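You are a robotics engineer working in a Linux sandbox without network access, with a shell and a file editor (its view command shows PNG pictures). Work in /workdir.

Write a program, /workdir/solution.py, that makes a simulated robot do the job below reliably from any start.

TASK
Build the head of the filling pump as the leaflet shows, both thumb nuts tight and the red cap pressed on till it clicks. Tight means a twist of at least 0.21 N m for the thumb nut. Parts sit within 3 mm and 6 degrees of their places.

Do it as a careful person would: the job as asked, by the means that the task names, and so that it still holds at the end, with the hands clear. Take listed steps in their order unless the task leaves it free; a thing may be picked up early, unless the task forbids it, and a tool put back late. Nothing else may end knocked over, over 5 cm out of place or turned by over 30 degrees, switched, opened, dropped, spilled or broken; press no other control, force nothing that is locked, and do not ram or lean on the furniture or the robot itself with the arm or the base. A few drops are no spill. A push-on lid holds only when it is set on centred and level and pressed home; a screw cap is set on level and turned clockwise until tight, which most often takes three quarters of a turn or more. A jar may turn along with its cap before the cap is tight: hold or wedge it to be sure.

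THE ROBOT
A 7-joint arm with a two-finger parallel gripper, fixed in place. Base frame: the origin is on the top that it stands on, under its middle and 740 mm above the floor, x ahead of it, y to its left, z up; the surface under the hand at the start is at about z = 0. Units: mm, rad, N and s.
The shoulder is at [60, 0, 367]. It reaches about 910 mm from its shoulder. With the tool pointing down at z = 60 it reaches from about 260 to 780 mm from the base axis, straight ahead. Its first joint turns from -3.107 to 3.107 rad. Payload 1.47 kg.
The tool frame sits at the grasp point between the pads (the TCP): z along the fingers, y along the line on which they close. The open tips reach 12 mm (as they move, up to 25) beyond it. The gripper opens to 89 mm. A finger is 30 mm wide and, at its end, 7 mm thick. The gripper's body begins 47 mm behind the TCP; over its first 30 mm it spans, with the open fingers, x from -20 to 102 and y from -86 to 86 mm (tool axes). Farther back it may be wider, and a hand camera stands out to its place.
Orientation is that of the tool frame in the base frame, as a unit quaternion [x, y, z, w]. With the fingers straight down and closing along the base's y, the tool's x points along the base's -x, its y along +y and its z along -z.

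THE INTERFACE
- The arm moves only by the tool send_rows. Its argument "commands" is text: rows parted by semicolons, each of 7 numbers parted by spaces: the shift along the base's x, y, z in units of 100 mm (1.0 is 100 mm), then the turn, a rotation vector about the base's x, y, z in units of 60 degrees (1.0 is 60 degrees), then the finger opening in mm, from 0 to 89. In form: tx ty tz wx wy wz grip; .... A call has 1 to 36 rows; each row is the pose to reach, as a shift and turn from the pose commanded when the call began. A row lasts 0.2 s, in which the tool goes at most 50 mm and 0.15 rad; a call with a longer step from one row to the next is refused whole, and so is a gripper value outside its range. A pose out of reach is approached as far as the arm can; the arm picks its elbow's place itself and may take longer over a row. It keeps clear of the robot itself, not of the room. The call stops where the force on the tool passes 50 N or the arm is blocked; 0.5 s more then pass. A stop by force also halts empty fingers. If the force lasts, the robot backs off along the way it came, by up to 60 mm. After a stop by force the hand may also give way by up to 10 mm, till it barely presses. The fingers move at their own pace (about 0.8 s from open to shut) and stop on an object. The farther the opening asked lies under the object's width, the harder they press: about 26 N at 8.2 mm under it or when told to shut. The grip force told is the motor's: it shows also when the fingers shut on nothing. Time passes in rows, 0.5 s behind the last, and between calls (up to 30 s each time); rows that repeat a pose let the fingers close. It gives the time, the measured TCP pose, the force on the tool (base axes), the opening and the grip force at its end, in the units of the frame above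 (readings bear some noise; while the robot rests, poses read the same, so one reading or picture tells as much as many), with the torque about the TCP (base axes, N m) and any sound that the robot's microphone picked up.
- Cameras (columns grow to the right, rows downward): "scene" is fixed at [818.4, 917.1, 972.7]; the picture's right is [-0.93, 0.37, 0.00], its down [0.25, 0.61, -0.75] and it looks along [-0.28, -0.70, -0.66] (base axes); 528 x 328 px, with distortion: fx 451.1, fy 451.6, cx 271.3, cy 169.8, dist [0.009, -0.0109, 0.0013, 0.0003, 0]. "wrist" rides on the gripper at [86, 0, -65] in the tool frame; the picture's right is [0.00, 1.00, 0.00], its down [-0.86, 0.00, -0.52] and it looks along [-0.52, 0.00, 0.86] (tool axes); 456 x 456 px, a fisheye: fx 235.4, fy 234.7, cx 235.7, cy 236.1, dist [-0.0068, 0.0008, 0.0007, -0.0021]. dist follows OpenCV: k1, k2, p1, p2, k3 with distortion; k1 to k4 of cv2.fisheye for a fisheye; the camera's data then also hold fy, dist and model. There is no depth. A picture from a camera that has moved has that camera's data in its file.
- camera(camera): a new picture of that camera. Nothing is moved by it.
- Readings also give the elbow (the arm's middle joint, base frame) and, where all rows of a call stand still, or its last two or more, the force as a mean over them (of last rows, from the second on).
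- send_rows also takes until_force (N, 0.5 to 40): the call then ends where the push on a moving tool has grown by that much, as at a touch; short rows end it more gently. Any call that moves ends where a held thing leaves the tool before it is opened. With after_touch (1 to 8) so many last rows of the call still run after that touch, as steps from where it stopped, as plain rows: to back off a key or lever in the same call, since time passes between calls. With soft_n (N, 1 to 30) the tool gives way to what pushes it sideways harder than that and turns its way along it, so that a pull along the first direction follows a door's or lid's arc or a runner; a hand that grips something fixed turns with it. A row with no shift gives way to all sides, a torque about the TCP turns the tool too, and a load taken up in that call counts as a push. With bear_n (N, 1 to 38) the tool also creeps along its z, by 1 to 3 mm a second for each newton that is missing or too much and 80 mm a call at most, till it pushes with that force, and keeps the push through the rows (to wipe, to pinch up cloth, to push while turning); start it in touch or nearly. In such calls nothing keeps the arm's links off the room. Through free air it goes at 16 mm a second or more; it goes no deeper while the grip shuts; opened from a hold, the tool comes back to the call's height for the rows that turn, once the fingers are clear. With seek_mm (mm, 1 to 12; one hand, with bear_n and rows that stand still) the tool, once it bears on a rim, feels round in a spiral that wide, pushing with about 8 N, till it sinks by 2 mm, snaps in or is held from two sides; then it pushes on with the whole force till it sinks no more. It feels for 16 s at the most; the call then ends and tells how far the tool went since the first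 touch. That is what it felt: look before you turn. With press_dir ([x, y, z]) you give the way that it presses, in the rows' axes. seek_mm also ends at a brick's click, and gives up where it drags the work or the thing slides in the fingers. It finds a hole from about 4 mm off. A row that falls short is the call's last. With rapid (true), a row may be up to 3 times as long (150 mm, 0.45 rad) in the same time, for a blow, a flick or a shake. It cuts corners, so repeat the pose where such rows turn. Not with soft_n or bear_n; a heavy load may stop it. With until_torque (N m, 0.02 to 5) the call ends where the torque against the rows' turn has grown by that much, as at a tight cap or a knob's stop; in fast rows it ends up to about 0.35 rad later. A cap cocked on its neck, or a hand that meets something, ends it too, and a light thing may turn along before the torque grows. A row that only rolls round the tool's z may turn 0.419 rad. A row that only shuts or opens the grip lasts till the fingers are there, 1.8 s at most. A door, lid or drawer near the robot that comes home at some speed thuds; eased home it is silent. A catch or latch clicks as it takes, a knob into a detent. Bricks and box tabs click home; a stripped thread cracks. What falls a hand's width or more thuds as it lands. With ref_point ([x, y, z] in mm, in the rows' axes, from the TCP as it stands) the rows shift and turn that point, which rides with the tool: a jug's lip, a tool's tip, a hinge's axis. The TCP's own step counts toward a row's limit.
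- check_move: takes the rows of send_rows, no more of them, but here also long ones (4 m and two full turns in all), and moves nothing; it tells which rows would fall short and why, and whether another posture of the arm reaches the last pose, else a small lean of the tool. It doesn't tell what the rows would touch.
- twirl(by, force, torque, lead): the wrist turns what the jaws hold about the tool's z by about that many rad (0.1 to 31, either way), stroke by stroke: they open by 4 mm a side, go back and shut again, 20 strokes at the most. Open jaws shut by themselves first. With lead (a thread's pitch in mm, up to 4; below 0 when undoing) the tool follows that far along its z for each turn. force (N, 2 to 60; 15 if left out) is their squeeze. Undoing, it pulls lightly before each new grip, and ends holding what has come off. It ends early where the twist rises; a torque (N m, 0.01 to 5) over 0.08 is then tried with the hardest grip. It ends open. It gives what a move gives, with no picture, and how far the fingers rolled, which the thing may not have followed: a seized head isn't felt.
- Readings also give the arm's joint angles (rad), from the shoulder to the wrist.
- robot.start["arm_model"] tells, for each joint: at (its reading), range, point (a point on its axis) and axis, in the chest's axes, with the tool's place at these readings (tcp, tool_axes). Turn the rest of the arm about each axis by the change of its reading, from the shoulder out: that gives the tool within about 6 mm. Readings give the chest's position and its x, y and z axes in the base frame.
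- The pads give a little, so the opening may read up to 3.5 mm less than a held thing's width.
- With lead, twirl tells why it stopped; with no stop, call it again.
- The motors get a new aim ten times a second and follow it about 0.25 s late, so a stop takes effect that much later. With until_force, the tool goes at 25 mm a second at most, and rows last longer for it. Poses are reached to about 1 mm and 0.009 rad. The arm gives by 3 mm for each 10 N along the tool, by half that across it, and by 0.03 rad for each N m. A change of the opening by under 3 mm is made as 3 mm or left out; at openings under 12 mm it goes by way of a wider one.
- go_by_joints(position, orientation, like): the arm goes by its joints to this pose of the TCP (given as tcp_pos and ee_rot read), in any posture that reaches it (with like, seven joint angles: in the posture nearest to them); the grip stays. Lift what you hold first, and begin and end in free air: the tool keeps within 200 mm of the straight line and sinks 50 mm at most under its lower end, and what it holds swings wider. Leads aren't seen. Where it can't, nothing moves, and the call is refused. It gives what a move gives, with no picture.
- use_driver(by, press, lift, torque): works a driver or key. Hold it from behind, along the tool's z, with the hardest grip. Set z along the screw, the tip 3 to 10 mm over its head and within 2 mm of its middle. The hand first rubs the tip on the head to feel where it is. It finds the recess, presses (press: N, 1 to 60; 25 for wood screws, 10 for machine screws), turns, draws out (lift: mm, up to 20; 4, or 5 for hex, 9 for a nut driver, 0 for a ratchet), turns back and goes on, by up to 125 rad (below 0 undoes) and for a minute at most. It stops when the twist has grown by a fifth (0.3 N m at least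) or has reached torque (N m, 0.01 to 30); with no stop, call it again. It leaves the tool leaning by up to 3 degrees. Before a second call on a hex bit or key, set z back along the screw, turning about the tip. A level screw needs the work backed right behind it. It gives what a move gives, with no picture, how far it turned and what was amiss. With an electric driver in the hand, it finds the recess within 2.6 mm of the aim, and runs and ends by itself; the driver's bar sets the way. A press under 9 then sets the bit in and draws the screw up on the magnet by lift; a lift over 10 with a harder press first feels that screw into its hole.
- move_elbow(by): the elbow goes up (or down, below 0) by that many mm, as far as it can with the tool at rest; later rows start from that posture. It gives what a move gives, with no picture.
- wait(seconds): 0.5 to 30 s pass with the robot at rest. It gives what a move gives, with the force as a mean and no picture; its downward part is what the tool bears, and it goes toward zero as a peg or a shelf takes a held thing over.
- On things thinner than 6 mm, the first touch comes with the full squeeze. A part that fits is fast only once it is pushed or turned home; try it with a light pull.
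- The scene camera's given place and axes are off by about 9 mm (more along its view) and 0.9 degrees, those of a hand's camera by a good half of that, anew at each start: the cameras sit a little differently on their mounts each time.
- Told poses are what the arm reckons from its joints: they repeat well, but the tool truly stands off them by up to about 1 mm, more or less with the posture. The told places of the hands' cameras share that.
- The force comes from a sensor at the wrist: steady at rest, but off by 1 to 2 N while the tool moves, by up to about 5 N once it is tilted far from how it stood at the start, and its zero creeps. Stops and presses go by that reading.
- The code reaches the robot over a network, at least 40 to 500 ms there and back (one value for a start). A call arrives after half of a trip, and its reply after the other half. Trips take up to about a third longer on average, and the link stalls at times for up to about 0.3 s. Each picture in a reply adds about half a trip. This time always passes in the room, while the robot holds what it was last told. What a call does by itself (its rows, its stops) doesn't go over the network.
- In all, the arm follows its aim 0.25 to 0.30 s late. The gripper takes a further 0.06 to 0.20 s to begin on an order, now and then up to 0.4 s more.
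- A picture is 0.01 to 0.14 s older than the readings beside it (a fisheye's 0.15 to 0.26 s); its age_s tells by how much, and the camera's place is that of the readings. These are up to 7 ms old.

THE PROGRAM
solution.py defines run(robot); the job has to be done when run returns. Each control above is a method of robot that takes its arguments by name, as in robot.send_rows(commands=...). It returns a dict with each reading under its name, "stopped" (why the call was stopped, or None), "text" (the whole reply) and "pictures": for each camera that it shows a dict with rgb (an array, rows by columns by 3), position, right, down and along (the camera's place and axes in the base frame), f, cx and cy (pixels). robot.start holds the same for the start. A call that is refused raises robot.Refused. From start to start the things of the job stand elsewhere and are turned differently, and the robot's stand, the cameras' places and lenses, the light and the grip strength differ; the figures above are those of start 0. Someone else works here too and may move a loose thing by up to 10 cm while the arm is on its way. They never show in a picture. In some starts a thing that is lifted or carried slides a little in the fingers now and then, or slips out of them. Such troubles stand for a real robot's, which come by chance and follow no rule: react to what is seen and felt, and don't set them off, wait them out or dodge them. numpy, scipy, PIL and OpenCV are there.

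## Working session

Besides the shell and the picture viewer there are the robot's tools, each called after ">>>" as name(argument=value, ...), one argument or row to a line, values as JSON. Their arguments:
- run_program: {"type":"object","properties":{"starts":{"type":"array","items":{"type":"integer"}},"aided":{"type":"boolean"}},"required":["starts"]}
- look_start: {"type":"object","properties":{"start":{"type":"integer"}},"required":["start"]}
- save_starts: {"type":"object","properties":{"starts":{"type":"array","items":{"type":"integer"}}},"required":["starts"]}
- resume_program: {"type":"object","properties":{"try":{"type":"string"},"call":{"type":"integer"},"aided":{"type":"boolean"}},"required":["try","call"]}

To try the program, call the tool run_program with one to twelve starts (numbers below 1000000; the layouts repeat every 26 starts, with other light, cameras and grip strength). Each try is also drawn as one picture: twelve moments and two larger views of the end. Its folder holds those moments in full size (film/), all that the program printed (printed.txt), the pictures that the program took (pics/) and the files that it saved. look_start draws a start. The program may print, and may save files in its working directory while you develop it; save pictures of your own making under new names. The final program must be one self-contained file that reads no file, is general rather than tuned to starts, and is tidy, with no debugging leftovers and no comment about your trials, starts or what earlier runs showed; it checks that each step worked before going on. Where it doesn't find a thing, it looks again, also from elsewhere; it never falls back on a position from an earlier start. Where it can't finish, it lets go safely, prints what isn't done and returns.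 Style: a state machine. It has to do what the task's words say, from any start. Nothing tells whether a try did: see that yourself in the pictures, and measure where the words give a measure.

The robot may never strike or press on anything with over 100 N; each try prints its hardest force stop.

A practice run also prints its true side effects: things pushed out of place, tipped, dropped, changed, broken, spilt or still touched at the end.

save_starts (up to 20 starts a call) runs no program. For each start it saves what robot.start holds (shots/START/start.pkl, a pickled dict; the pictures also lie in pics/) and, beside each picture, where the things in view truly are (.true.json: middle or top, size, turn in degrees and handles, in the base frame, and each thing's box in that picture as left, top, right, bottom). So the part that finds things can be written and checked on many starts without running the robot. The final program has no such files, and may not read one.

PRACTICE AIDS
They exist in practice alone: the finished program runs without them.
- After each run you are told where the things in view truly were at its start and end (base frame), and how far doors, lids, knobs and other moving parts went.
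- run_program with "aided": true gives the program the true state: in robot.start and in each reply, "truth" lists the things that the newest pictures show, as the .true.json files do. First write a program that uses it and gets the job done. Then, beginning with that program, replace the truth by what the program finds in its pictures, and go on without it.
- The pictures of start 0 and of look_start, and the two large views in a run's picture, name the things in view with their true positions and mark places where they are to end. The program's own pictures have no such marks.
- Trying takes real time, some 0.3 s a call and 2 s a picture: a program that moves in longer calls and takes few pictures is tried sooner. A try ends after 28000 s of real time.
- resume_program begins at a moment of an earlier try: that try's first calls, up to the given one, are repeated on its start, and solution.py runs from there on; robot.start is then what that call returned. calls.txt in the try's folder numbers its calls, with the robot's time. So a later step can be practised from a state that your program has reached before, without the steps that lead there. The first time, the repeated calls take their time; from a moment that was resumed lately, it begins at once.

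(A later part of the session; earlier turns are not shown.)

View /workdir/v/a.png

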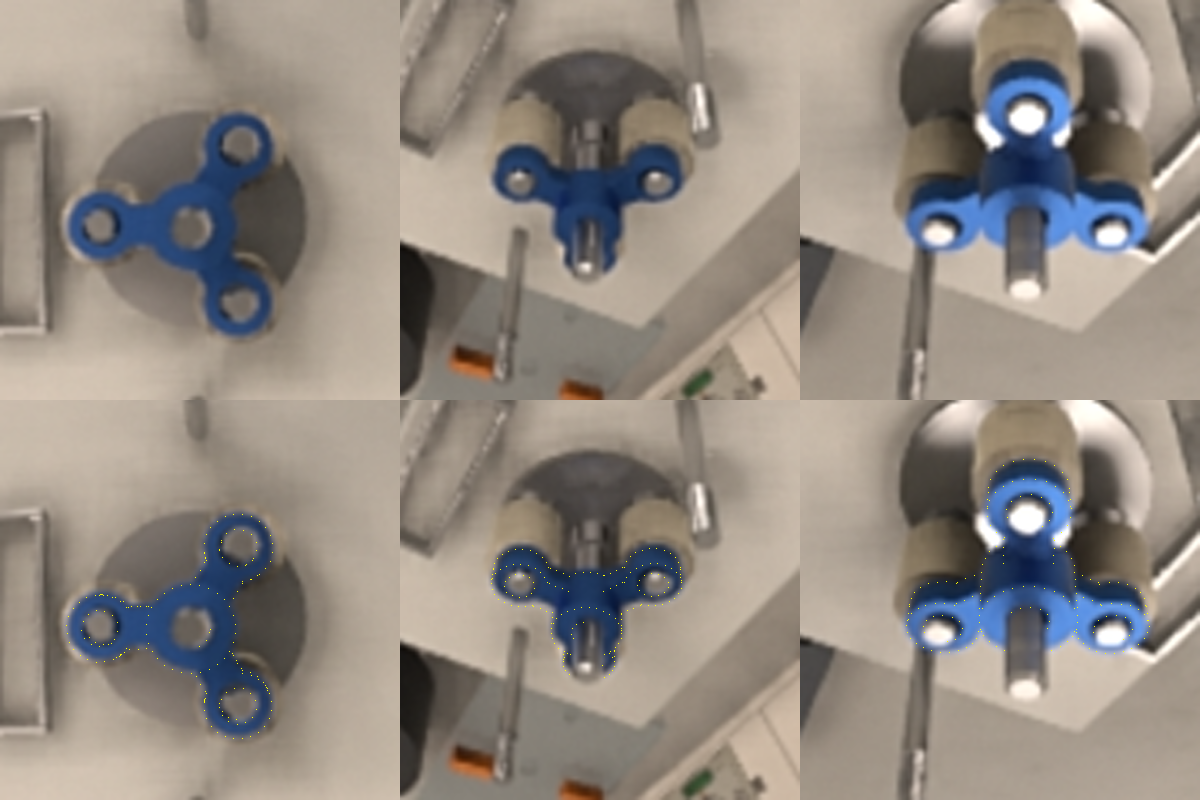

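```bash
cd /workdir && ls -la . src dev old && wc -l src/*.py && cat src/00_head.py src/10_geometry.py src/15_shapes.py
```

```text
.:
total 144
drwxr-xr-x 11 agent agent  4096 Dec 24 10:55 .
drwxr-xr-x 22 root  root   4096 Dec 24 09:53 ..
drwxr-xr-x  2 agent agent  4096 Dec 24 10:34 __pycache__
drwxr-xr-x  4 agent agent  4096 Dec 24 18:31 dev
drwxr-xr-x  7 agent agent  4096 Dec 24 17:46 old
drwxr-xr-x  2 agent agent  4096 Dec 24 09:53 pics
drwxr-xr-x 73 agent agent  4096 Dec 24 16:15 runs
drwxr-xr-x 28 agent agent  4096 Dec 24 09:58 shots
-rw-r--r--  1 agent agent 92492 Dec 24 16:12 solution.py
drwxr-xr-x  2 agent agent  4096 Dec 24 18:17 src
drwxr-xr-x  3 agent agent  4096 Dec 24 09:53 start0
drwxr-xr-x  2 agent agent  4096 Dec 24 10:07 v

dev:
total 447416
drwxr-xr-x  4 agent agent      4096 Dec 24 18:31 .
drwxr-xr-x 11 agent agent      4096 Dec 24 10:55 ..
-rw-r--r--  1 agent agent      1649 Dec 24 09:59 base.py
-rw-r--r--  1 agent agent       469 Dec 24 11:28 build.py
-rw-r--r--  1 agent agent      1541 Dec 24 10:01 cam.py
-rw-r--r--  1 agent agent      2995 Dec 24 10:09 dims.py
-rw-r--r--  1 agent agent      3279 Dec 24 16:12 drops.py
-rw-r--r--  1 agent agent       596 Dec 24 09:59 e1.py
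-rw-r--r--  1 agent agent      1253 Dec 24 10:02 e2.py
-rw-r--r--  1 agent agent      2163 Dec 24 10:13 e3.py
-rw-r--r--  1 agent agent      1553 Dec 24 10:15 e4.py
-rw-r--r--  1 agent agent       613 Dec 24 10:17 e5.py
-rw-r--r--  1 agent agent      1999 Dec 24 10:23 e5h.py
-rw-r--r--  1 agent agent      1564 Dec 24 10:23 e6.py
-rw-r--r--  1 agent agent       633 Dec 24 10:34 e6h.py
-rw-r--r--  1 agent agent      1051 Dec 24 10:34 e7.py
-rw-r--r--  1 agent agent       950 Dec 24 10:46 e8.py
-rwxr-xr-x  1 agent agent       558 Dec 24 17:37 ev.sh
-rw-r--r--  1 agent agent      2881 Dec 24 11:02 h.pkl
-rw-r--r--  1 agent agent      5782 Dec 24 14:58 hook.py
drwxr-xr-x  2 agent agent     12288 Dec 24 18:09 hyp
-rw-r--r--  1 agent agent       814 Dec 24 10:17 ik.py
drwxr-xr-x  2 agent agent      4096 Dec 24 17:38 insp
-rw-r--r--  1 agent agent       882 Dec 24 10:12 kin.py
-rw-r--r--  1 agent agent     64935 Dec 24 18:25 layouts.pkl
-rw-r--r--  1 agent agent      6779 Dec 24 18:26 lib.py
-rw-r--r--  1 agent agent       788 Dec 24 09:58 mont.py
-rw-r--r--  1 agent agent       510 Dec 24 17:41 new_find.py
-rw-r--r--  1 agent agent 391967779 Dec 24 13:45 pics013.pkl
-rw-r--r--  1 agent agent  65548710 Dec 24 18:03 pinviews.pkl
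-rw-r--r--  1 agent agent      1925 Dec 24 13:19 probe1.py
-rw-r--r--  1 agent agent      1248 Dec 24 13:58 probe2.py
-rw-r--r--  1 agent agent    146377 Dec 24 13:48 r23.pkl
-rwxr-xr-x  1 agent agent       289 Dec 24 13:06 sb.sh
-rw-r--r--  1 agent agent       343 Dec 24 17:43 sets.sh
-rw-r--r--  1 agent agent       302 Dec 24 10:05 show.py
-rw-r--r--  1 agent agent       459 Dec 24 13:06 slides.py
-rw-r--r--  1 agent agent       915 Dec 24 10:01 t1.py
-rw-r--r--  1 agent agent      1119 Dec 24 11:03 t10.py
-rw-r--r--  1 agent agent       947 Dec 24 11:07 t11.py
-rw-r--r--  1 agent agent      1295 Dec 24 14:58 t12.py
-rw-r--r--  1 agent agent       849 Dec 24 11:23 t13.py
-rw-r--r--  1 agent agent      1652 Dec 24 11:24 t14.py
-rw-r--r--  1 agent agent       338 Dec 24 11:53 t15.py
-rw-r--r--  1 agent agent       353 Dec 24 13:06 t16.py
-rw-r--r--  1 agent agent       909 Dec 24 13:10 t17.py
-rw-r--r--  1 agent agent       722 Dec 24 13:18 t18.py
-rw-r--r--  1 agent agent       639 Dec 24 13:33 t19.py
-rw-r--r--  1 agent agent       266 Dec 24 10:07 t2.py
-rw-r--r--  1 agent agent       639 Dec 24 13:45 t20.py
-rw-r--r--  1 agent agent      1086 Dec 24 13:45 t21.py
-rw-r--r--  1 agent agent      2066 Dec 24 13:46 t22.py
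-rw-r--r--  1 agent agent      1159 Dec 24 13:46 t23.py
-rw-r--r--  1 agent agent       559 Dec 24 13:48 t24.py
-rw-r--r--  1 agent agent       805 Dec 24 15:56 t25.py
-rw-r--r--  1 agent agent      1215 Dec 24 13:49 t26.py
-rw-r--r--  1 agent agent      1284 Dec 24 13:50 t27.py
-rw-r--r--  1 agent agent       988 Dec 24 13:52 t28.py
-rw-r--r--  1 agent agent       498 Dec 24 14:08 t29.py
-rw-r--r--  1 agent agent      1801 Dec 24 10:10 t3.py
-rw-r--r--  1 agent agent       711 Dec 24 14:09 t30.py
-rw-r--r--  1 agent agent       870 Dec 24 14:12 t31.py
-rw-r--r--  1 agent agent       896 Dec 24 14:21 t32.py
-rw-r--r--  1 agent agent       581 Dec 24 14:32 t33.py
-rw-r--r--  1 agent agent       897 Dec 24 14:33 t34.py
-rw-r--r--  1 agent agent       712 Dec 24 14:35 t35.py
-rw-r--r--  1 agent agent       314 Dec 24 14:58 t36.py
-rw-r--r--  1 agent agent       608 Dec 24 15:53 t37.py
-rw-r--r--  1 agent agent       880 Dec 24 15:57 t38.py
-rw-r--r--  1 agent agent      2506 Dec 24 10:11 t4.py
-rw-r--r--  1 agent agent      1118 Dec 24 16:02 t40.py
-rw-r--r--  1 agent agent      1194 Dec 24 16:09 t41.py
-rw-r--r--  1 agent agent       948 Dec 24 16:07 t42.py
-rw-r--r--  1 agent agent       530 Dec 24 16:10 t43.py
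-rw-r--r--  1 agent agent       728 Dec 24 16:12 t44.py
-rw-r--r--  1 agent agent       718 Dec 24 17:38 t45.py
-rw-r--r--  1 agent agent       346 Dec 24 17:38 t46.py
-rw-r--r--  1 agent agent       321 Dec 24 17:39 t47.py
-rw-r--r--  1 agent agent       766 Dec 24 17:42 t48.py
-rw-r--r--  1 agent agent      1079 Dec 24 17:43 t49.py
-rw-r--r--  1 agent agent      1702 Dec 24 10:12 t5.py
-rw-r--r--  1 agent agent       819 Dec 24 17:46 t50.py
-rw-r--r--  1 agent agent      1036 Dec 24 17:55 t51.py
-rw-r--r--  1 agent agent       683 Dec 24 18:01 t52.py
-rw-r--r--  1 agent agent      1393 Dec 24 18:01 t53.py
-rw-r--r--  1 agent agent       359 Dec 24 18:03 t54.py
-rw-r--r--  1 agent agent       980 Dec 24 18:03 t55.py
-rw-r--r--  1 agent agent       579 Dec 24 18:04 t56.py
-rw-r--r--  1 agent agent       722 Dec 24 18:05 t57.py
-rw-r--r--  1 agent agent       810 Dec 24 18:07 t58.py
-rw-r--r--  1 agent agent       892 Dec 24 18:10 t59.py
-rw-r--r--  1 agent agent       694 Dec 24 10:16 t6.py
-rw-r--r--  1 agent agent      1023 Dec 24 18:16 t60.py
-rw-r--r--  1 agent agent       698 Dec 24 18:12 t61.py
-rw-r--r--  1 agent agent       418 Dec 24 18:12 t62.py
-rw-r--r--  1 agent agent      2119 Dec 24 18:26 t63.py
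-rw-r--r--  1 agent agent       675 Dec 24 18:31 t64.py
-rw-r--r--  1 agent agent       793 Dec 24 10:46 t7.py
-rw-r--r--  1 agent agent       749 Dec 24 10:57 t8.py
-rw-r--r--  1 agent agent       621 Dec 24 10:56 t9.py
-rw-r--r--  1 agent agent       906 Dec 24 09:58 tab.py

old:
total 48
drwxr-xr-x  7 agent agent  4096 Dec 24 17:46 .
drwxr-xr-x 11 agent agent  4096 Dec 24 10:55 ..
-rw-r--r--  1 agent agent 18791 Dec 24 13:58 60_assembly_013.py
drwxr-xr-x  2 agent agent  4096 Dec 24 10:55 src1
drwxr-xr-x  2 agent agent  4096 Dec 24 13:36 src_013
drwxr-xr-x  2 agent agent  4096 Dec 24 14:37 src_016
drwxr-xr-x  2 agent agent  4096 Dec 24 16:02 src_016b
drwxr-xr-x  2 agent agent  4096 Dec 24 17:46 src_017mid

src:
total 112
drwxr-xr-x  2 agent agent  4096 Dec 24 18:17 .
drwxr-xr-x 11 agent agent  4096 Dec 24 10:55 ..
-rw-r--r--  1 agent agent   184 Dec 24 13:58 00_head.py
-rw-r--r--  1 agent agent  9986 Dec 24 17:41 10_geometry.py
-rw-r--r--  1 agent agent  3737 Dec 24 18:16 15_shapes.py
-rw-r--r--  1 agent agent  7862 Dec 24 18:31 17_parts.py
-rw-r--r--  1 agent agent 12004 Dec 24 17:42 20_view.py
-rw-r--r--  1 agent agent 11520 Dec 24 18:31 25_finding.py
-rw-r--r--  1 agent agent  3288 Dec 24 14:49 30_kinematics.py
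-rw-r--r--  1 agent agent  3502 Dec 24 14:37 40_arm.py
-rw-r--r--  1 agent agent 12239 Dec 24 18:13 50_planner.py
-rw-r--r--  1 agent agent  9485 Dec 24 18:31 55_table.py
-rw-r--r--  1 agent agent 19554 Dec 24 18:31 60_assembly.py
   10 src/00_head.py
  238 src/10_geometry.py
   71 src/15_shapes.py
  130 src/17_parts.py
  210 src/20_view.py
  204 src/25_finding.py
   69 src/30_kinematics.py
   78 src/40_arm.py
  223 src/50_planner.py
  169 src/55_table.py
  434 src/60_assembly.py
 1836 total
import collections
import contextlib
import functools
import itertools

import cv2
import numpy as np
from scipy import ndimage, optimize
from scipy.spatial.transform import Rotation

# ---------------------------------------------------------------- geometry

UP = np.array([0.0, 0.0, 1.0])


def unit(v):
    v = np.asarray(v, float)
    return v / np.maximum(np.linalg.norm(v, axis=-1, keepdims=True), 1e-9)


def wrap(angle, period=2 * np.pi):
    return (angle + period / 2) % period - period / 2


def turn(vector):
    return Rotation.from_rotvec(vector).as_matrix()


def polar(radius, angle, z=0.0):
    angle = np.asarray(angle, float)
    return np.stack([radius * np.cos(angle), radius * np.sin(angle), z + 0 * angle], -1)


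class Pose:
    """A rigid frame: origin p and axes R (as columns)."""

    def __init__(self, p=(0, 0, 0), R=None):
        self.p = np.array(p, float)
        self.R = np.eye(3) if R is None else np.array(R, float)

    @staticmethod
    def flat(x, y, z=0.0, yaw=0.0):
        return Pose((x, y, z), turn(UP * yaw))

    def __matmul__(self, other):
        return Pose(self(other.p), self.R @ other.R)

    def __call__(self, points):
        return np.asarray(points, float) @ self.R.T + self.p

    def local(self, points):
        return (np.asarray(points, float) - self.p) @ self.R

    def inverse(self):
        return Pose(-self.p @ self.R, self.R.T)

    def shifted(self, by):
        return Pose(self.p + by, self.R)

    def nudged(self, step):
        """This frame shifted by step[:3] and turned by step[3:], both in its own axes."""
        return self @ Pose(step[:3], turn(step[3:]))

    def apart(self, other):
        """Distance and angle to another frame."""
        return np.linalg.norm(self.p - other.p), Rotation.from_matrix(self.R.T @ other.R).magnitude()

    @property
    def yaw(self):
        return np.arctan2(self.R[1, 0], self.R[0, 0])

    @property
    def lean(self):
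        return np.arccos(np.clip(self.R[2, 2], -1, 1))


def between(a, b, share):
    twist = Rotation.from_matrix(b.R @ a.R.T).as_rotvec()
    return Pose(a.p + share * (b.p - a.p), turn(share * twist) @ a.R)


def strides(start, end, length, angle=0.06):
    """The frames that lead from start to end in steps of at most this length and angle."""
    count = int(np.max(np.divide(start.apart(end), (length, angle)))) + 1
    return [between(start, end, (i + 1) / count) for i in range(count)]


def spread(low, high, count):
    count = max(1, int(count))
    return low + (high - low) * (np.arange(count) + 0.5) / count


def edge_rows(points, tangents, beside):
    """Edges are rows of a point, its tangent and a small step off the solid's flank."""
    return np.stack(np.broadcast_arrays(points, tangents, beside), 1)


class Block:
    """A box between limits on the axes of a frame; `edges` names those that pictures show."""

    def __init__(self, xs, ys, zs, frame=Pose(), edges="top side foot"):
        low, high = np.sort([xs, ys, zs]).T
        self.frame = frame @ Pose((low + high) / 2)
        self.half = (high - low) / 2
        self.shown = edges.split()

    def distance(self, points):
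        x, y, z = np.moveaxis(np.abs(self.frame.local(points)) - self.half, -1, 0)
        outside = np.hypot(np.hypot(np.maximum(x, 0), np.maximum(y, 0)), np.maximum(z, 0))
        return outside + np.minimum(np.maximum(np.maximum(x, y), z), 0)

    def hides(self, points, eye):
        start, ways = self.frame.local(eye), (points - eye) @ self.frame.R + 1e-9
        a, b = (-self.half - start) / ways, (self.half - start) / ways
        enter = functools.reduce(np.maximum, np.minimum(a, b).T, 0).T
        leave = functools.reduce(np.minimum, np.maximum(a, b).T, 1).T
        return enter < leave - 0.003

    def edges(self, eye, spacing):
        rows = []
        for axis in range(3):
            steps = spread(-1, 1, 2 * self.half[axis] / spacing)
            for signs in itertools.product((-1, 1), repeat=2):
                corner = np.insert(np.array(signs, float), axis, 0)
                if eye is None or ("foot", "side", "top")[int(corner[2]) + 1] in self.shown:
                    along = np.eye(3)[axis]
                    points = self.frame((corner + steps[:, None] * along) * self.half)
                    rows.append(edge_rows(points, self.frame.R @ along, self.frame.R @ (corner * [0.8, 0.8, -0.3])))
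        return rows


class Round:
    """An upright cylinder, with a bore if given, or a sector of one around the +y direction."""

    def __init__(self, x, y, radius, zs, bore=0.0, span=np.pi, edges="top side foot"):
        self.centre = np.array([x, y, 0.0])
        self.radius, self.zs, self.bore, self.span = radius, zs, bore, span
        self.shown = edges.split()

    def distance(self, points):
        q = points - self.centre
        r = np.hypot(q[..., 0], q[..., 1])
        across = np.maximum(r - self.radius, self.bore - r) if self.bore else r - self.radius
        if self.span < np.pi:
            across = np.maximum(across, (np.abs(np.arctan2(q[..., 0], q[..., 1])) - self.span) * r)
        along = np.maximum(q[..., 2] - self.zs[1], self.zs[0] - q[..., 2])
        return np.hypot(np.maximum(across, 0), np.maximum(along, 0)) + np.minimum(np.maximum(across, along), 0)

    def hides(self, points, eye):
        start, ways = eye - self.centre, points - eye + 1e-9
        flat = (ways[..., :2] ** 2).sum(-1)
        nearest = -(ways[..., :2] @ start[:2]) / flat
        half = np.sqrt(np.maximum(nearest ** 2 + ((self.radius - 0.15) ** 2 - start[:2] @ start[:2]) / flat, 0))
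        a, b = ((z - start[2]) / ways[..., 2] for z in self.zs)
        enter = np.maximum(np.maximum(nearest - half, np.minimum(a, b)), 0)
        leave = np.minimum(np.minimum(nearest + half, np.maximum(a, b)), 0.997)
        hidden = enter < leave
        if self.bore:
            steps = np.linspace(enter[hidden], leave[hidden], 14)[1:-1, :, None]
            hidden[hidden] = self.distance(eye + steps * ways[hidden]).min(0) < -0.15
        return hidden

    def edges(self, eye, spacing):
        rows = []
        for end, z, inward in (("foot", self.zs[0], 0.3), ("top", self.zs[1], -0.3)):
            for radius, outward in ((self.radius, 0.8), (self.bore, -0.8)):
                if radius and (eye is None or end in self.shown):
                    a = np.pi / 2 + spread(-self.span, self.span, max(12, 2 * self.span * radius / spacing))
                    rows.append(edge_rows(self.centre + polar(radius, a, z), polar(1, a + np.pi / 2),
                                          polar(outward, a, inward)))
        flanks = np.pi / 2 + spread(-self.span, self.span, 6) if eye is None else self.horizon(eye)
        heights = spread(*self.zs, np.ptp(self.zs) / spacing)[:, None] * UP
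        return rows + [edge_rows(self.centre + polar(self.radius, a) + heights, UP, polar(0.8, a)) for a in flanks]

    def horizon(self, eye):
        """The angles at which the flank turns away from the eye, and those at which polished metal shows streaks."""
        dx, dy, _ = eye - self.centre
        half = np.arccos(min(1, self.radius / max(np.hypot(dx, dy), 1e-6)))
        if "side" not in self.shown or half < 0.5:
            return []
        shares = np.outer((1, 0.4, 0.13) if "streaks" in self.shown else 1, (-1, 1)).ravel()
        return [a for a in np.arctan2(dy, dx) + shares * half if abs(wrap(a - np.pi / 2)) <= self.span]


class Shape:
    """A union of solids, in its own frame."""

    def __init__(self, *solids, spacing=2.5):
        self.solids, self.spacing = solids, spacing
        wires = [np.concatenate(solid.edges(None, 5.0)) for solid in solids]
        self.all_edges = np.concatenate(wires)
        self.wire = self.all_edges[:, 0].copy()
        self.boxes = [(edges[:, 0].min(0) - 1, edges[:, 0].max(0) + 1) for edges in [self.all_edges, *wires]]
        self.middle = np.mean(self.boxes[0], axis=0)
        self.radius = np.linalg.norm(self.wire - self.middle, axis=1).max()

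    def nearest(self, points, enough):
        """The least distance of the points, counted up to `enough`."""
        for solid, (low, high) in zip([None, *self.solids], self.boxes):
            x, y, z = (np.abs(points - (low + high) / 2) < (high - low) / 2 + enough).T
            near = points[x & y & z]
            if solid is None:
                points = near
            elif len(near):
                enough = min(enough, solid.distance(near).min())
            if not len(points):
                break
        return enough

    def distance(self, points):
        return np.min([solid.distance(points) for solid in self.solids], axis=0)

    def hides(self, points, eye):
        return np.any([solid.hides(points, eye) for solid in self.solids], axis=0)

    def edges(self, eye):
        """The edges that show from the eye: not hidden, and not buried where two solids join."""
        edges = np.concatenate([rows for solid in self.solids for rows in solid.edges(eye, self.spacing)])
        edges = edges[self.distance(edges[:, 0] + edges[:, 2]) > -0.1]
        return edges[~self.hides(edges[:, 0], eye)]


class Body:
    """A shape at a place."""

    def __init__(self, shape, pose=Pose()):
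        self.shape, self.pose = shape, pose

    @property
    def middle(self):
        return self.pose(self.shape.middle)

    def distance(self, points):
        return self.shape.distance(self.pose.local(points))

    def hides(self, points, eye):
        rays, line = unit(points - eye), self.middle - eye
        hidden = line @ line - np.maximum(rays @ line, 0) ** 2 < (self.shape.radius + 1) ** 2
        if hidden.any():
            hidden[hidden] = self.shape.hides(self.pose.local(points[hidden]), self.pose.local(eye))
        return hidden

    def clearance(self, other, enough):
        """The free distance to another body, counted up to `enough`."""
        if np.linalg.norm(self.middle - other.middle) < self.shape.radius + other.shape.radius + enough:
            for a, b in ((self, other), (other, self)):
                enough = b.shape.nearest((b.pose.inverse() @ a.pose)(a.shape.wire), enough)
        return enough
# ---------------------------------------------------------------- what things look like

SOCKETS = np.radians([-90, 30, 150])
SOCKET_RADIUS = 26.0
STUDS = (-66.0, 66.0)
FRAME_Y = -64.0
DECK = 70.0
DISC = 76.0
COVER_TOP = 6.0
NUT_WIDTH = 28.5
SIDES = (-1, 1)

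CASE = Block((-98.7, 98.7), (-83.6, 83.6), (0, DECK), edges="top")
CASE_CORNERS = np.array([(x, y, 0) for x in (-100, 100) for y in (-85, 85)])
HOUSING = Shape(
    CASE,
    Block((-121, 121), (-13, 13), (0, 7), edges=""),
    Round(0, 0, 37, (DECK, DISC), edges="top"),
    *[Round(*polar(SOCKET_RADIUS, a)[:2], 8.5, (DISC, 86), bore=5.3, edges="top side") for a in SOCKETS],
    Round(0, 0, 5, (DISC, 149), edges="side"),
    *[Round(x, 0, 3.6, (DECK, 150.5), edges="top side") for x in STUDS],
    *[Block((-38.3, 38.3), (FRAME_Y + 9.5 * s, FRAME_Y + 12.5 * s), (DECK, 78.5), edges="top") for s in SIDES],
    *[Block((35.3 * s, 38.3 * s), (FRAME_Y - 12.5, FRAME_Y + 12.5), (DECK, 78.5), edges="top") for s in SIDES],
    spacing=4.0)
LEAFLET = Shape(Block((-210, 210), (0, 326), (-2, 0), Pose((0, -95.5, 1), turn([0.95, 0, 0])), edges="top"),
                spacing=10.0)
BACKDROP = Shape(Block((-900, 900), (390, 400), (0, 900)))
STAND = Shape(Block((-135, 140), (-130, 215), (75, 100)), Round(0, 40, 120, (0, 75)), Round(-95, 175, 65, (100, 900)))
COLUMN = Shape(Round(60, 0, 88, (100, 430)))
ROBOT = [Body(STAND), Body(COLUMN)]

PIN_HOLES = (-40.0, 0.0, 40.0)
PIN_FOOT = 4.0
PIN_BLOCK = Shape(Block((-60, 60), (-18, 18), (0, 16)), spacing=4.0)
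PIN = Shape(Round(0, 0, 5, (1, 43), edges="top side foot streaks"), Round(0, 0, 4, (0, 44), edges="top foot"), spacing=2.0)
ROLLER = Shape(Round(0, 0, 13, (0, 22), bore=5.2))
STAR = Shape(Round(0, 0, 12, (0, 18), bore=5.2),
             *[Round(*polar(SOCKET_RADIUS, a)[:2], 9.6, (0, 8), bore=5.2) for a in SOCKETS],
             *[Block((9, 19), (-6, 6), (0, 8), Pose.flat(0, 0, 0, a), edges="top foot") for a in SOCKETS])
TRACK = Shape(Round(0, 0, 57, (0, 58), bore=43, span=np.pi / 2),
              *[Round(x, 0, 12, (0, 58), bore=4.6) for x in STUDS], spacing=4.0)
GUIDE = Shape(Block((-35, 35), (-9, 9), (0, 22)), Block((-18.2, 18.2), (-9, 9), (22, 42), edges="top side"),
              *[Block((26 * s, 35 * s), (-9, 9), (22, 42), edges="top side") for s in SIDES])
LUGS = Shape(*[Block((-6, 6), (27 * s, 55 * s), (6, 20)) for s in SIDES])
COVER = Shape(Block((-84, 84), (-60, 60), (0, COVER_TOP), edges="top"), *LUGS.solids, spacing=4.0)
NUT = Shape(Round(0, 0, 14.5, (6, 16), bore=3.6), Round(0, 0, 8, (0, 6), bore=3.6, edges="side foot"))
CAP = Shape(Round(0, 0, 11, (0, 16.5), bore=5.0), Round(0, 0, 8.5, (16.5, 20), edges="top"))


def fingertip(gap):
    """How far the fingertips reach beyond the TCP at an opening."""
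    return np.sqrt(55 ** 2 - ((gap - 18) / 2) ** 2) - 30.0


def fingertip_corners(gap):
    return [(x, y * s, fingertip(gap)) for x in (-15.5, 15.5) for y in (gap / 2, gap / 2 + 7) for s in SIDES]


PALM = [Block((-23, 23), (-55, 55), (-78, -46)), Block((-42, 42), (-56, 56), (-165, -76)),
        Block((-62, -34), (-22, 22), (-129, -84)), Block((-49, 49), (-49, 49), (-250, -165))]
CAMERA = [Block((70, 118), (-21, 21), (-111, -62)), Block((37, 104), (-16, 16), (-144, -91))]


@functools.cache
def hand_at(gap, camera=True):
    """The hand in the tool's frame, opened by a whole number of millimetres."""
    pad, tip = gap / 2, fingertip(gap)
    steps = ((15.5, 7, tip - 10, tip), (16, 14, tip - 42, tip - 10), (15, 28, tip - 54, tip - 42),
             (15, 41, tip - 66, tip - 54), (15, min(52, 88 - pad), -95, tip - 66))
    fingers = [Block((-x, x), (pad * s, (pad + thick) * s), zs) for x, thick, *zs in steps for s in SIDES]
    return Shape(*fingers, *PALM, *CAMERA * camera)
```

```bash
cd /workdir && cat src/17_parts.py src/20_view.py
```

```text
# ---------------------------------------------------------------- the parts

QUARTER = np.pi / 2
PAD_HALF = 15.0
PICK_ROOM = 12.0
RELEASE_ROOM = 8.0

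# Fingers closing along `yaw` on an upright line at x, y that reaches over zs, where the part is that wide;
# margins: how near to the pads' edge that line may come, where their middle cannot get to it.
Pinch = collections.namedtuple("Pinch", "x y yaw width zs cost margins", defaults=[0.0, (1.0, 3.5, 5.5, 9.0)])
# The tool's frame in the part's.
Grip = collections.namedtuple("Grip", "tool width cost")


class Kind:
    """A sort of part: how it looks, how it may lie and how it may be held.

    folds: how often it repeats in a full turn, 0 if it is round. tint: the logarithms of its brightness,
    red to green and blue to green against the table's, then how far brightness and hue may stray.
    tumbles: the turns that bring it from upright to its other ways of lying. least_support: how well
    pictures must bear out its edges for it to be there.
    """

    def __init__(self, name, shape, folds, tint, pinches=(), tumbles=(), reversible=False, painted=None,
                 least_support=0.28):
        self.name, self.shape, self.folds, self.tint, self.pinches = name, shape, folds, tint, pinches
        self.reversible, self.painted, self.least_support = reversible, painted or shape, least_support
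        self.height = shape.wire[:, 2].max()
        self.spins = [Pose.flat(0, 0, 0, yaw) for yaw in np.linspace(0, 2 * np.pi, folds or 24, endpoint=False)]
        reverse = Pose(self.height * UP, turn([0, np.pi, 0]))
        self.alike = self.spins + [reverse @ spin for spin in self.spins if reversible]
        self.rests = [self.resting(turn(tumble)) for tumble in [(0, 0, 0), *tumbles]]

    def resting(self, axes):
        points = self.shape.wire @ axes.T
        return Pose(-np.append((points.min(0) + points.max(0))[:2] / 2, points[:, 2].min()), axes)

    def likeness(self, colour):
        red, green, blue = np.moveaxis(np.log(colour + 0.02), -1, 0)
        bright, warm, cold, stray, hue_stray = self.tint
        return np.exp(-0.5 * ((((red + green + blue) / 3 - bright) / stray) ** 2
                              + ((red - green - warm) ** 2 + (blue - green - cold) ** 2) / hue_stray ** 2))

    def attitudes(self):
        """The axes that it may have after a fall: a round part at any slant, another in one of its rests."""
        steepest = 90 if self.reversible else 180
        slants = [turn([angle, 0, 0]) for angle in np.radians(np.arange(0, steepest + 1, 15))]
        attitudes = []
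        for axes in [rest.R for rest in self.rests] if self.folds else slants:
            sweep = 1 / self.folds if self.folds and abs(axes[2, 2]) > 0.9 else 1 if self.folds else np.hypot(*axes[2, :2])
            period = 2 * np.pi * (sweep if self.folds else 1)
            attitudes += [turn(yaw * UP) @ axes for yaw in spread(0, period, sweep * min(1.5 * self.shape.radius, 72))]
        return attitudes

    def grips(self):
        """All ways to put the pads on it, the surest first."""
        grips, steepest = [], 180 if any(rest.R[2, 2] < -0.9 for rest in self.rests) else 90
        for pinch, side, pitch in itertools.product(self.pinches, (0, np.pi) if self.folds else (0,),
                                                    np.radians(np.arange(-steepest, steepest + 1, 10))):
            frame = Pose.flat(pinch.x, pinch.y, 0, pinch.yaw + side - QUARTER)
            axes = turn([0, np.pi - pitch, 0])
            line = spread(*pinch.zs, 2 * np.ptp(pinch.zs))[:, None] * UP
            end, inward = (pinch.zs[0], 1) if abs(pitch) < QUARTER + 0.01 else (pinch.zs[1], -1)
            asides = PAD_HALF * abs(np.cos(pitch)) - np.array(pinch.margins)
            for aside, inset in itertools.product([0, *asides, *-asides], (-2.0, 2.0, 4.5, 9.0)):
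                tips = Pose((aside, 0, end + inward * (inset + PAD_HALF * abs(np.sin(pitch)))), axes)
                x, _, z = tips.local(line).T
                pressed = (np.abs(x) < PAD_HALF - 1) & (z < -0.5) & (z > -28)
                tool = frame @ tips @ Pose(-fingertip(pinch.width) * UP)
                hand = Body(hand_at(round(pinch.width + PICK_ROOM)), tool)
                if pressed.sum() >= 9 and hand.clearance(Body(self.shape), 2.0) > 1:
                    cost = pinch.cost + 20 / min(pressed.sum(), 32) + 0.03 * abs(x[pressed].mean())
                    grips.append(Grip(tool, pinch.width, cost))
        return sorted(grips, key=lambda grip: grip.cost)


class Part(Body):
    def __init__(self, kind, pose):
        super().__init__(kind.shape, pose)
        self.kind = kind

    @property
    def ready(self):
        """Whether it can go straight to its seat; else it must first be stood up and looked at anew."""
        return self.kind.reversible or self.pose.lean < 0.05

    def resembles(self, other, distance, angle):
        """Whether the other lies within this distance and angle of it, turned alike or so that it looks alike."""
        axes = np.array([self.pose.R @ alike.R for alike in self.kind.alike])
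        cosines = (axes * other.pose.R).sum(1)[:, 0 if self.kind.folds else 2:].min(1)
        return np.linalg.norm(self.middle - other.middle) < distance and cosines.max() > np.cos(angle)


ON_SIDE, ON_END, OVER, TIPPING = (QUARTER, 0, 0), (0, QUARTER, 0), (np.pi, 0, 0), (-1.15, 0, 0)
BLOCK_KIND = Kind("pin block", PIN_BLOCK, 2, (-0.8, -0.04, 0.06, 0.3, 0.1))
PIN_KIND = Kind("roller pin", PIN, 0, (0.0, -0.02, 0.03, 1.0, 0.08),
                [Pinch(0, 0, 0, 10, (18, 43)), Pinch(0, 0, 0, 10, (31, 43), 0.5, ())],
                [ON_SIDE], reversible=True, least_support=0.17)
ROLLER_KIND = Kind("roller", ROLLER, 0, (0.2, 0.02, -0.05, 0.3, 0.06), [Pinch(0, 0, 0, 26, (0, 22))],
                   [ON_SIDE], reversible=True)
STAR_KIND = Kind("rotor star", STAR, 3, (-0.65, -0.44, 0.47, 0.6, 0.2),
                 [Pinch(0, 0, 0, 24, (8, 18)), Pinch(0, -SOCKET_RADIUS, 0, 19.2, (0, 8), 2.0)], [TIPPING, OVER])
TRACK_KIND = Kind("curved track", TRACK, 1, (-0.85, 0.0, 0.02, 0.35, 0.1),
                  [Pinch(*polar(49, a)[:2], a, 16, (28, 58), 2 * abs(a - QUARTER), ())
                   for a in QUARTER + np.array([0, -0.4, 0.4, -0.8, 0.8])], [ON_SIDE], reversible=True)
GUIDE_KIND = Kind("tube guide", GUIDE, 2, (-0.45, -0.55, -0.36, 0.6, 0.2),
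                  [Pinch(0, 0, QUARTER, 18, (14, 42), 0, ()), Pinch(0, 0, 0, 70, (14, 42), 0.3, (9.0,))],
                  [ON_SIDE, OVER, ON_END])
COVER_KIND = Kind("cover", COVER, 2, (-0.28, 0.44, -0.49, 0.6, 0.2),
                  [Pinch(0, 41, 0, 12, (6, 20), 0, ()), Pinch(0, 41, QUARTER, 28, (6, 20), 0.5, ())], painted=LUGS)
NUT_KIND = Kind("thumb nut", NUT, 0, (0.0, -0.01, 0.03, 1.0, 0.07), [Pinch(0, 0, 0, NUT_WIDTH, (6, 16))], [ON_SIDE, OVER])
CAP_KIND = Kind("red cap", CAP, 0, (-0.45, 0.72, -0.04, 0.6, 0.22), [Pinch(0, 0, 0, 22, (0, 16.5))], [ON_SIDE, OVER])

KINDS = [BLOCK_KIND, ROLLER_KIND, STAR_KIND, TRACK_KIND, GUIDE_KIND, COVER_KIND, NUT_KIND, CAP_KIND, PIN_KIND]

# The leaflet's steps: a part's seat in the housing's frame, how far above it the part first meets its
# guides, and how far above it the part comes to rest before it is screwed or pressed home.
Step = collections.namedtuple("Step", "kind seat rim rest", defaults=[0.0])
STEPS = [
    *[Step(PIN_KIND, Pose(polar(SOCKET_RADIUS, a, 75)), 11) for a in SOCKETS],
    *[Step(ROLLER_KIND, Pose(polar(SOCKET_RADIUS, a, 86)), 33) for a in SOCKETS],
    Step(STAR_KIND, Pose((0, 0, 108)), 41),
    Step(TRACK_KIND, Pose((0, 0, DECK)), 80.5),
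    Step(GUIDE_KIND, Pose((0, FRAME_Y, DECK)), 8.5),
    Step(COVER_KIND, Pose((0, 0, 128)), 22.5),
    *[Step(NUT_KIND, Pose((x, 0, 134)), 16.5, 7.2) for x in STUDS],
    Step(CAP_KIND, Pose((0, 0, 136)), 13, 10),
]
# ---------------------------------------------------------------- pictures

def gradient_of(image):
    return np.stack([cv2.Sobel(image, cv2.CV_32F, *order, scale=0.125) for order in ((1, 0), (0, 1))], -1)


def edge_field(gradient, usable):
    """Edges as complex numbers: the angle is twice the gradient's, the length nears 1 on a clear edge."""
    tensor = ((gradient[..., 0] + 1j * gradient[..., 1]) ** 2).mean(-1)
    grain = np.median(np.abs(tensor[usable])) if usable.any() else 0.0
    return (tensor / (np.abs(tensor) + 4 + 8 * grain)).astype(np.complex64)


def facing(normals):
    """The factors that turn the edge field into its accord with these normals."""
    return (normals[..., 0] - 1j * normals[..., 1]) ** 2


class View:
    """One picture of the hand's camera. Its frame is the told one, corrected by the camera's true mounting."""

    def __init__(self, picture, tool, gap, mount):
        self.rgb = picture["rgb"].astype(np.float32)
        self.focal = np.array([picture["f"], picture.get("fy", picture["f"])])
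        self.middle = np.array([picture["cx"], picture["cy"]])
        self.size = np.array(self.rgb.shape[1::-1])
        self.dist = picture["dist"]
        axes = np.stack([picture["right"], picture["down"], picture["along"]], 1)
        self.told = Pose(picture["position"], Rotation.from_matrix(axes).as_matrix())
        self.tool, self.mount = tool, mount
        self.hand = Body(hand_at(round(gap), camera=False), tool)
        self.smooth = cv2.GaussianBlur(np.sqrt(self.rgb + 4) * 22, (0, 0), 0.6)
        self.open_part = np.zeros(self.rgb.shape[:2], bool)
        self.open_part[self.size[1] // 7:self.size[1] * 4 // 7, self.size[0] // 7:self.size[0] * 6 // 7] = True
        self.edges = self.novel = edge_field(gradient_of(self.smooth), self.open_part)
        self.ground = np.median(self.rgb[self.open_part], axis=0)

    @property
    def pose(self):
        return self.told.nudged(self.mount)

    def pixels(self, points, pose=None):
        x, y, z = np.moveaxis((pose or self.pose).local(points), -1, 0)
        r = np.maximum(np.hypot(x, y), 1e-9)
        angle = np.minimum(np.arctan2(r, z), 1.5)
        scale = angle * np.polyval([*self.dist[3::-1], 1], angle * angle) / r
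        return np.stack([x * scale, y * scale], -1) * self.focal + self.middle

    def sees(self, points, bodies=()):
        pixels, eye = self.pixels(points), self.pose.p
        seen = ((pixels > 3) & (pixels < self.size - 4)).all(-1)
        seen &= np.linalg.norm(pixels - self.middle, axis=-1) < 0.52 * self.size[0]
        for body in [self.hand, *bodies]:
            seen &= ~body.hides(points, eye)
        return seen

    @staticmethod
    def sample(image, pixels):
        layers = np.atleast_3d(image).view(np.float32)
        flat = pixels.astype(np.float32).reshape(-1, 2)
        padded = np.pad(flat, ((0, 512 - len(flat) % 512), (0, 0))).reshape(-1, 512, 2)
        values = cv2.remap(layers, padded, None, cv2.INTER_LINEAR).reshape(-1, layers.shape[2])[:len(flat)]
        return values.view(image.dtype).reshape(*pixels.shape[:-1], *image.shape[2:])

    def find_edges(self, pixels, normals, reach):
        """Along each normal: the offset of the likeliest edge, and its strength."""
        offsets = np.arange(-reach - 1, reach + 1.01, 0.5)
        profile = self.sample(self.smooth, pixels[:, None] + normals[:, None] * offsets[:, None])
        slope = np.sqrt(((profile[:, 2:] - profile[:, :-2]) ** 2).mean(-1))
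        inner = slope[:, 1:-1]
        peak = (inner >= slope[:, :-2]) & (inner > slope[:, 2:])
        weight = np.exp(-0.5 * (offsets[2:-2] / (0.6 * reach)) ** 2)
        best = np.argmax(peak * np.sqrt(inner) * weight, 1)
        rows = np.arange(len(best))
        a, b, c = (slope[rows, best + i] for i in range(3))
        shift = 0.25 * (a - c) / np.minimum(a - 2 * b + c, -1e-6)
        return offsets[best + 2] + np.clip(shift, -0.25, 0.25), b * peak[rows, best]

    def outline(self, body, others=()):
        """The body's edges, in its own frame, that this picture should show."""
        edges = body.shape.edges(body.pose.local(self.pose.p))
        return edges[self.sees(body.pose(edges[:, 0]), others)]

    def discount(self, bodies):
        """Keeps as novel only those edges that are no soft shadows and that none of these bodies accounts for."""
        fresh = np.ones_like(self.rgb[..., :1])
        around = [offset for offset in itertools.product(range(-3, 4), repeat=2) if np.hypot(*offset) < 3.7]
        for body in bodies:
            edges = np.concatenate([body.shape.all_edges, body.shape.edges(body.pose.local(self.pose.p))])
            pixels, normals = self.trace(edges[self.sees(body.pose(edges[:, 0]), bodies)], body.pose)
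            x, y = np.round(pixels[:, None] + around).astype(int).T
            alike = (self.edges[y, x] * facing(normals)).real > 0.2 * np.abs(self.edges[y, x])
            fresh[y[alike], x[alike]] = 0
        gradient, fresh = gradient_of(self.smooth), fresh[..., None]
        soft = fresh / (1 + (gradient ** 2).sum((2, 3), keepdims=True) / 200) ** 2
        shading, share = (ndimage.gaussian_filter(image, (3, 3, 0, 0)) for image in (gradient * soft, soft))
        self.novel = edge_field(fresh * (gradient - shading / (share + 0.01)), self.open_part)

    def trace(self, edges, pose, camera=None):
        """Where edges fall in the picture, and their normals there."""
        pixels = self.pixels(pose(edges[:, 0]), camera)
        along = unit(self.pixels(pose(edges[:, 0] + 0.1 * edges[:, 1]), camera) - pixels)
        return pixels, along[:, ::-1] * [-1, 1]

    def accord(self, pixels, normals, field=None):
        """From -1 to 1: how clearly the picture has edges with these normals at these pixels."""
        return (self.sample(self.edges if field is None else field, pixels) * facing(normals)).real

    def agreement(self, body, others=()):
        return self.accord(*self.trace(self.outline(body, others), body.pose))

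    def closure(self, body, others):
        """How far the picture has the body's outline on all sides alike, and how much of it lies in sight."""
        whole = len(body.shape.edges(body.pose.local(self.pose.p)))
        edges = self.outline(body, others)
        pixels, normals = self.trace(edges, body.pose)
        outward = np.sign(((self.pixels(body.pose(edges[:, 0] + edges[:, 2])) - pixels) * normals).sum(1))
        accord = self.accord(pixels, normals, self.novel)
        return (accord.sum() - np.linalg.norm((accord * outward) @ normals)) / whole, len(edges) / whole


def settle(shape, views, frames, play, others, reaches):
    """Fits figures, each free by about its `play`, so that the shape's edges fall on those in the views.

    frames(figures, view) gives the shape's frame and the camera's.
    """
    figures, ones = np.zeros(len(play)), np.eye(len(play))
    outlines = [view.outline(Body(shape, frames(figures, view)[0]), others) for view in views]
    for reach in reaches:
        slopes, offsets, trust = [], [], []
        for view, edges in zip(views, outlines):
            pixels, normals = view.trace(edges, *frames(figures * play, view))
            offset, strength = view.find_edges(pixels, normals, reach)
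            moved = [frames((figures + 0.01 * one) * play, view) for one in ones]
            slopes.append(np.stack([100 * ((view.pixels(pose(edges[:, 0]), camera) - pixels) * normals).sum(1)
                                    for pose, camera in moved], 1))
            offsets.append(offset)
            trust.append(np.clip(strength / 15, 0, 1) ** 2)
        slopes, offsets, trust = map(np.concatenate, (slopes, offsets, trust))
        step = np.zeros(len(play))
        for scale in (reach, reach / 2, reach / 4, reach / 5):
            weights = trust / (1 + ((offsets - slopes @ step) / scale) ** 2)
            step = np.linalg.solve((slopes.T * weights) @ slopes + ones, (slopes.T * weights) @ offsets - figures)
        figures += step
    return figures * play


class Chart:
    """Views laid flat onto level planes over a square of the table, and merged."""

    COARSE = 4

    def __init__(self, views, centre, reach, cell, bodies):
        self.views, self.cell, self.bodies = views, cell, bodies
        self.count = int(2 * reach / cell / self.COARSE + 1)
        self.corner = np.asarray(centre[:2]) - (self.count * self.COARSE - 1) * cell / 2
        self.layers = {}

    def points(self, z=0.0, every=1):
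        steps = (np.arange(self.count * self.COARSE // every) * every + (every - 1) / 2) * self.cell
        x, y = np.meshgrid(self.corner[0] + steps, self.corner[1] + steps)
        return np.dstack([x, y, np.full_like(x, z)])

    def layer(self, z):
        """At this height: the edge field, the colour against the table's, and where any view sees."""
        if z not in self.layers:
            self.layers = {**dict(list(self.layers.items())[-15:]), z: self.lay(z)}
        return self.layers[z]

    def lay(self, z):
        points, size = self.points(z, self.COARSE), (self.count * self.COARSE,) * 2
        edges, colour, total = 0, 0, 1e-6
        for view in self.views:
            ray = view.pose.p - points
            sharpness = view.sees(points, self.bodies) * 300 ** 3 * np.abs(ray[..., 2]) / (ray * ray).sum(-1) ** 2
            weight = cv2.resize(sharpness.astype(np.float32), size)
            pixels = cv2.resize(view.pixels(points).astype(np.float32), size)
            flat = cv2.GaussianBlur(cv2.remap(view.smooth, pixels, None, cv2.INTER_LINEAR), (0, 0), 0.6)
            edges = edges + weight * edge_field(gradient_of(flat), weight > 0)
            colour = colour + weight[..., None] * cv2.remap(view.rgb, pixels, None, cv2.INTER_LINEAR) / view.ground
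            total = total + weight
        return ndimage.gaussian_filter(edges / total, 0.6), colour / total[..., None], total > 1e-3

    def matches(self, shape, rest, period, wanted, count):
        """The best places for the shape, resting so, among the cells that are wanted: (score, frame) pairs."""
        edges = shape.edges(rest.local(1e4 * UP))
        edges = edges[shape.distance(edges[:, 0] - edges[:, 2] + 6 * rest.R[2]) > 0]
        points, tangents = rest(edges[:, 0]), edges[:, 1] @ rest.R.T
        chosen = np.flatnonzero(np.abs(tangents[:, 2]) < 0.9)
        chosen = chosen[spread(0, len(chosen), min(len(chosen), 80)).astype(int)]
        heights, layers = np.unique(4 * np.round(points[chosen, 2] / 4), return_inverse=True)
        places = (points[chosen, 0] + 1j * points[chosen, 1]) / self.cell
        across = -facing(unit(tangents[chosen, :2]))
        border = int(np.abs(places).max() + 2)
        fields = np.pad([self.layer(z)[0] for z in heights], ((0, 0), (border, border), (border, border)))
        rows, columns = np.nonzero(wanted)
        cells = (rows + border) * fields.shape[2] + columns + border
        best, yaws = np.zeros(wanted.shape), np.zeros(wanted.shape)
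        for yaw in spread(0, period, period * np.abs(places).max() / 1.5):
            turned = np.round(places * np.exp(1j * yaw))
            offsets = ((layers * fields.shape[1] + turned.imag) * fields.shape[2] + turned.real).astype(int)
            phases = (across * np.exp(-2j * yaw) / len(across)).astype(np.complex64)
            score = np.concatenate([(fields.ravel()[some[:, None] + offsets] @ phases).real
                                    for some in np.array_split(cells, len(cells) // 4000 + 1)])
            better = score > best[rows, columns]
            best[rows[better], columns[better]], yaws[rows[better], columns[better]] = score[better], yaw
        rows, columns = np.nonzero((best == ndimage.maximum_filter(best, int(16 / self.cell))) & (best > 0.05))
        ranked = sorted(zip(best[rows, columns], rows, columns), reverse=True)[:count]
        return [(score, Pose.flat(*self.corner + self.cell * np.array([column, row]), 0, yaws[row, column]) @ rest)
                for score, row, column in ranked]
```

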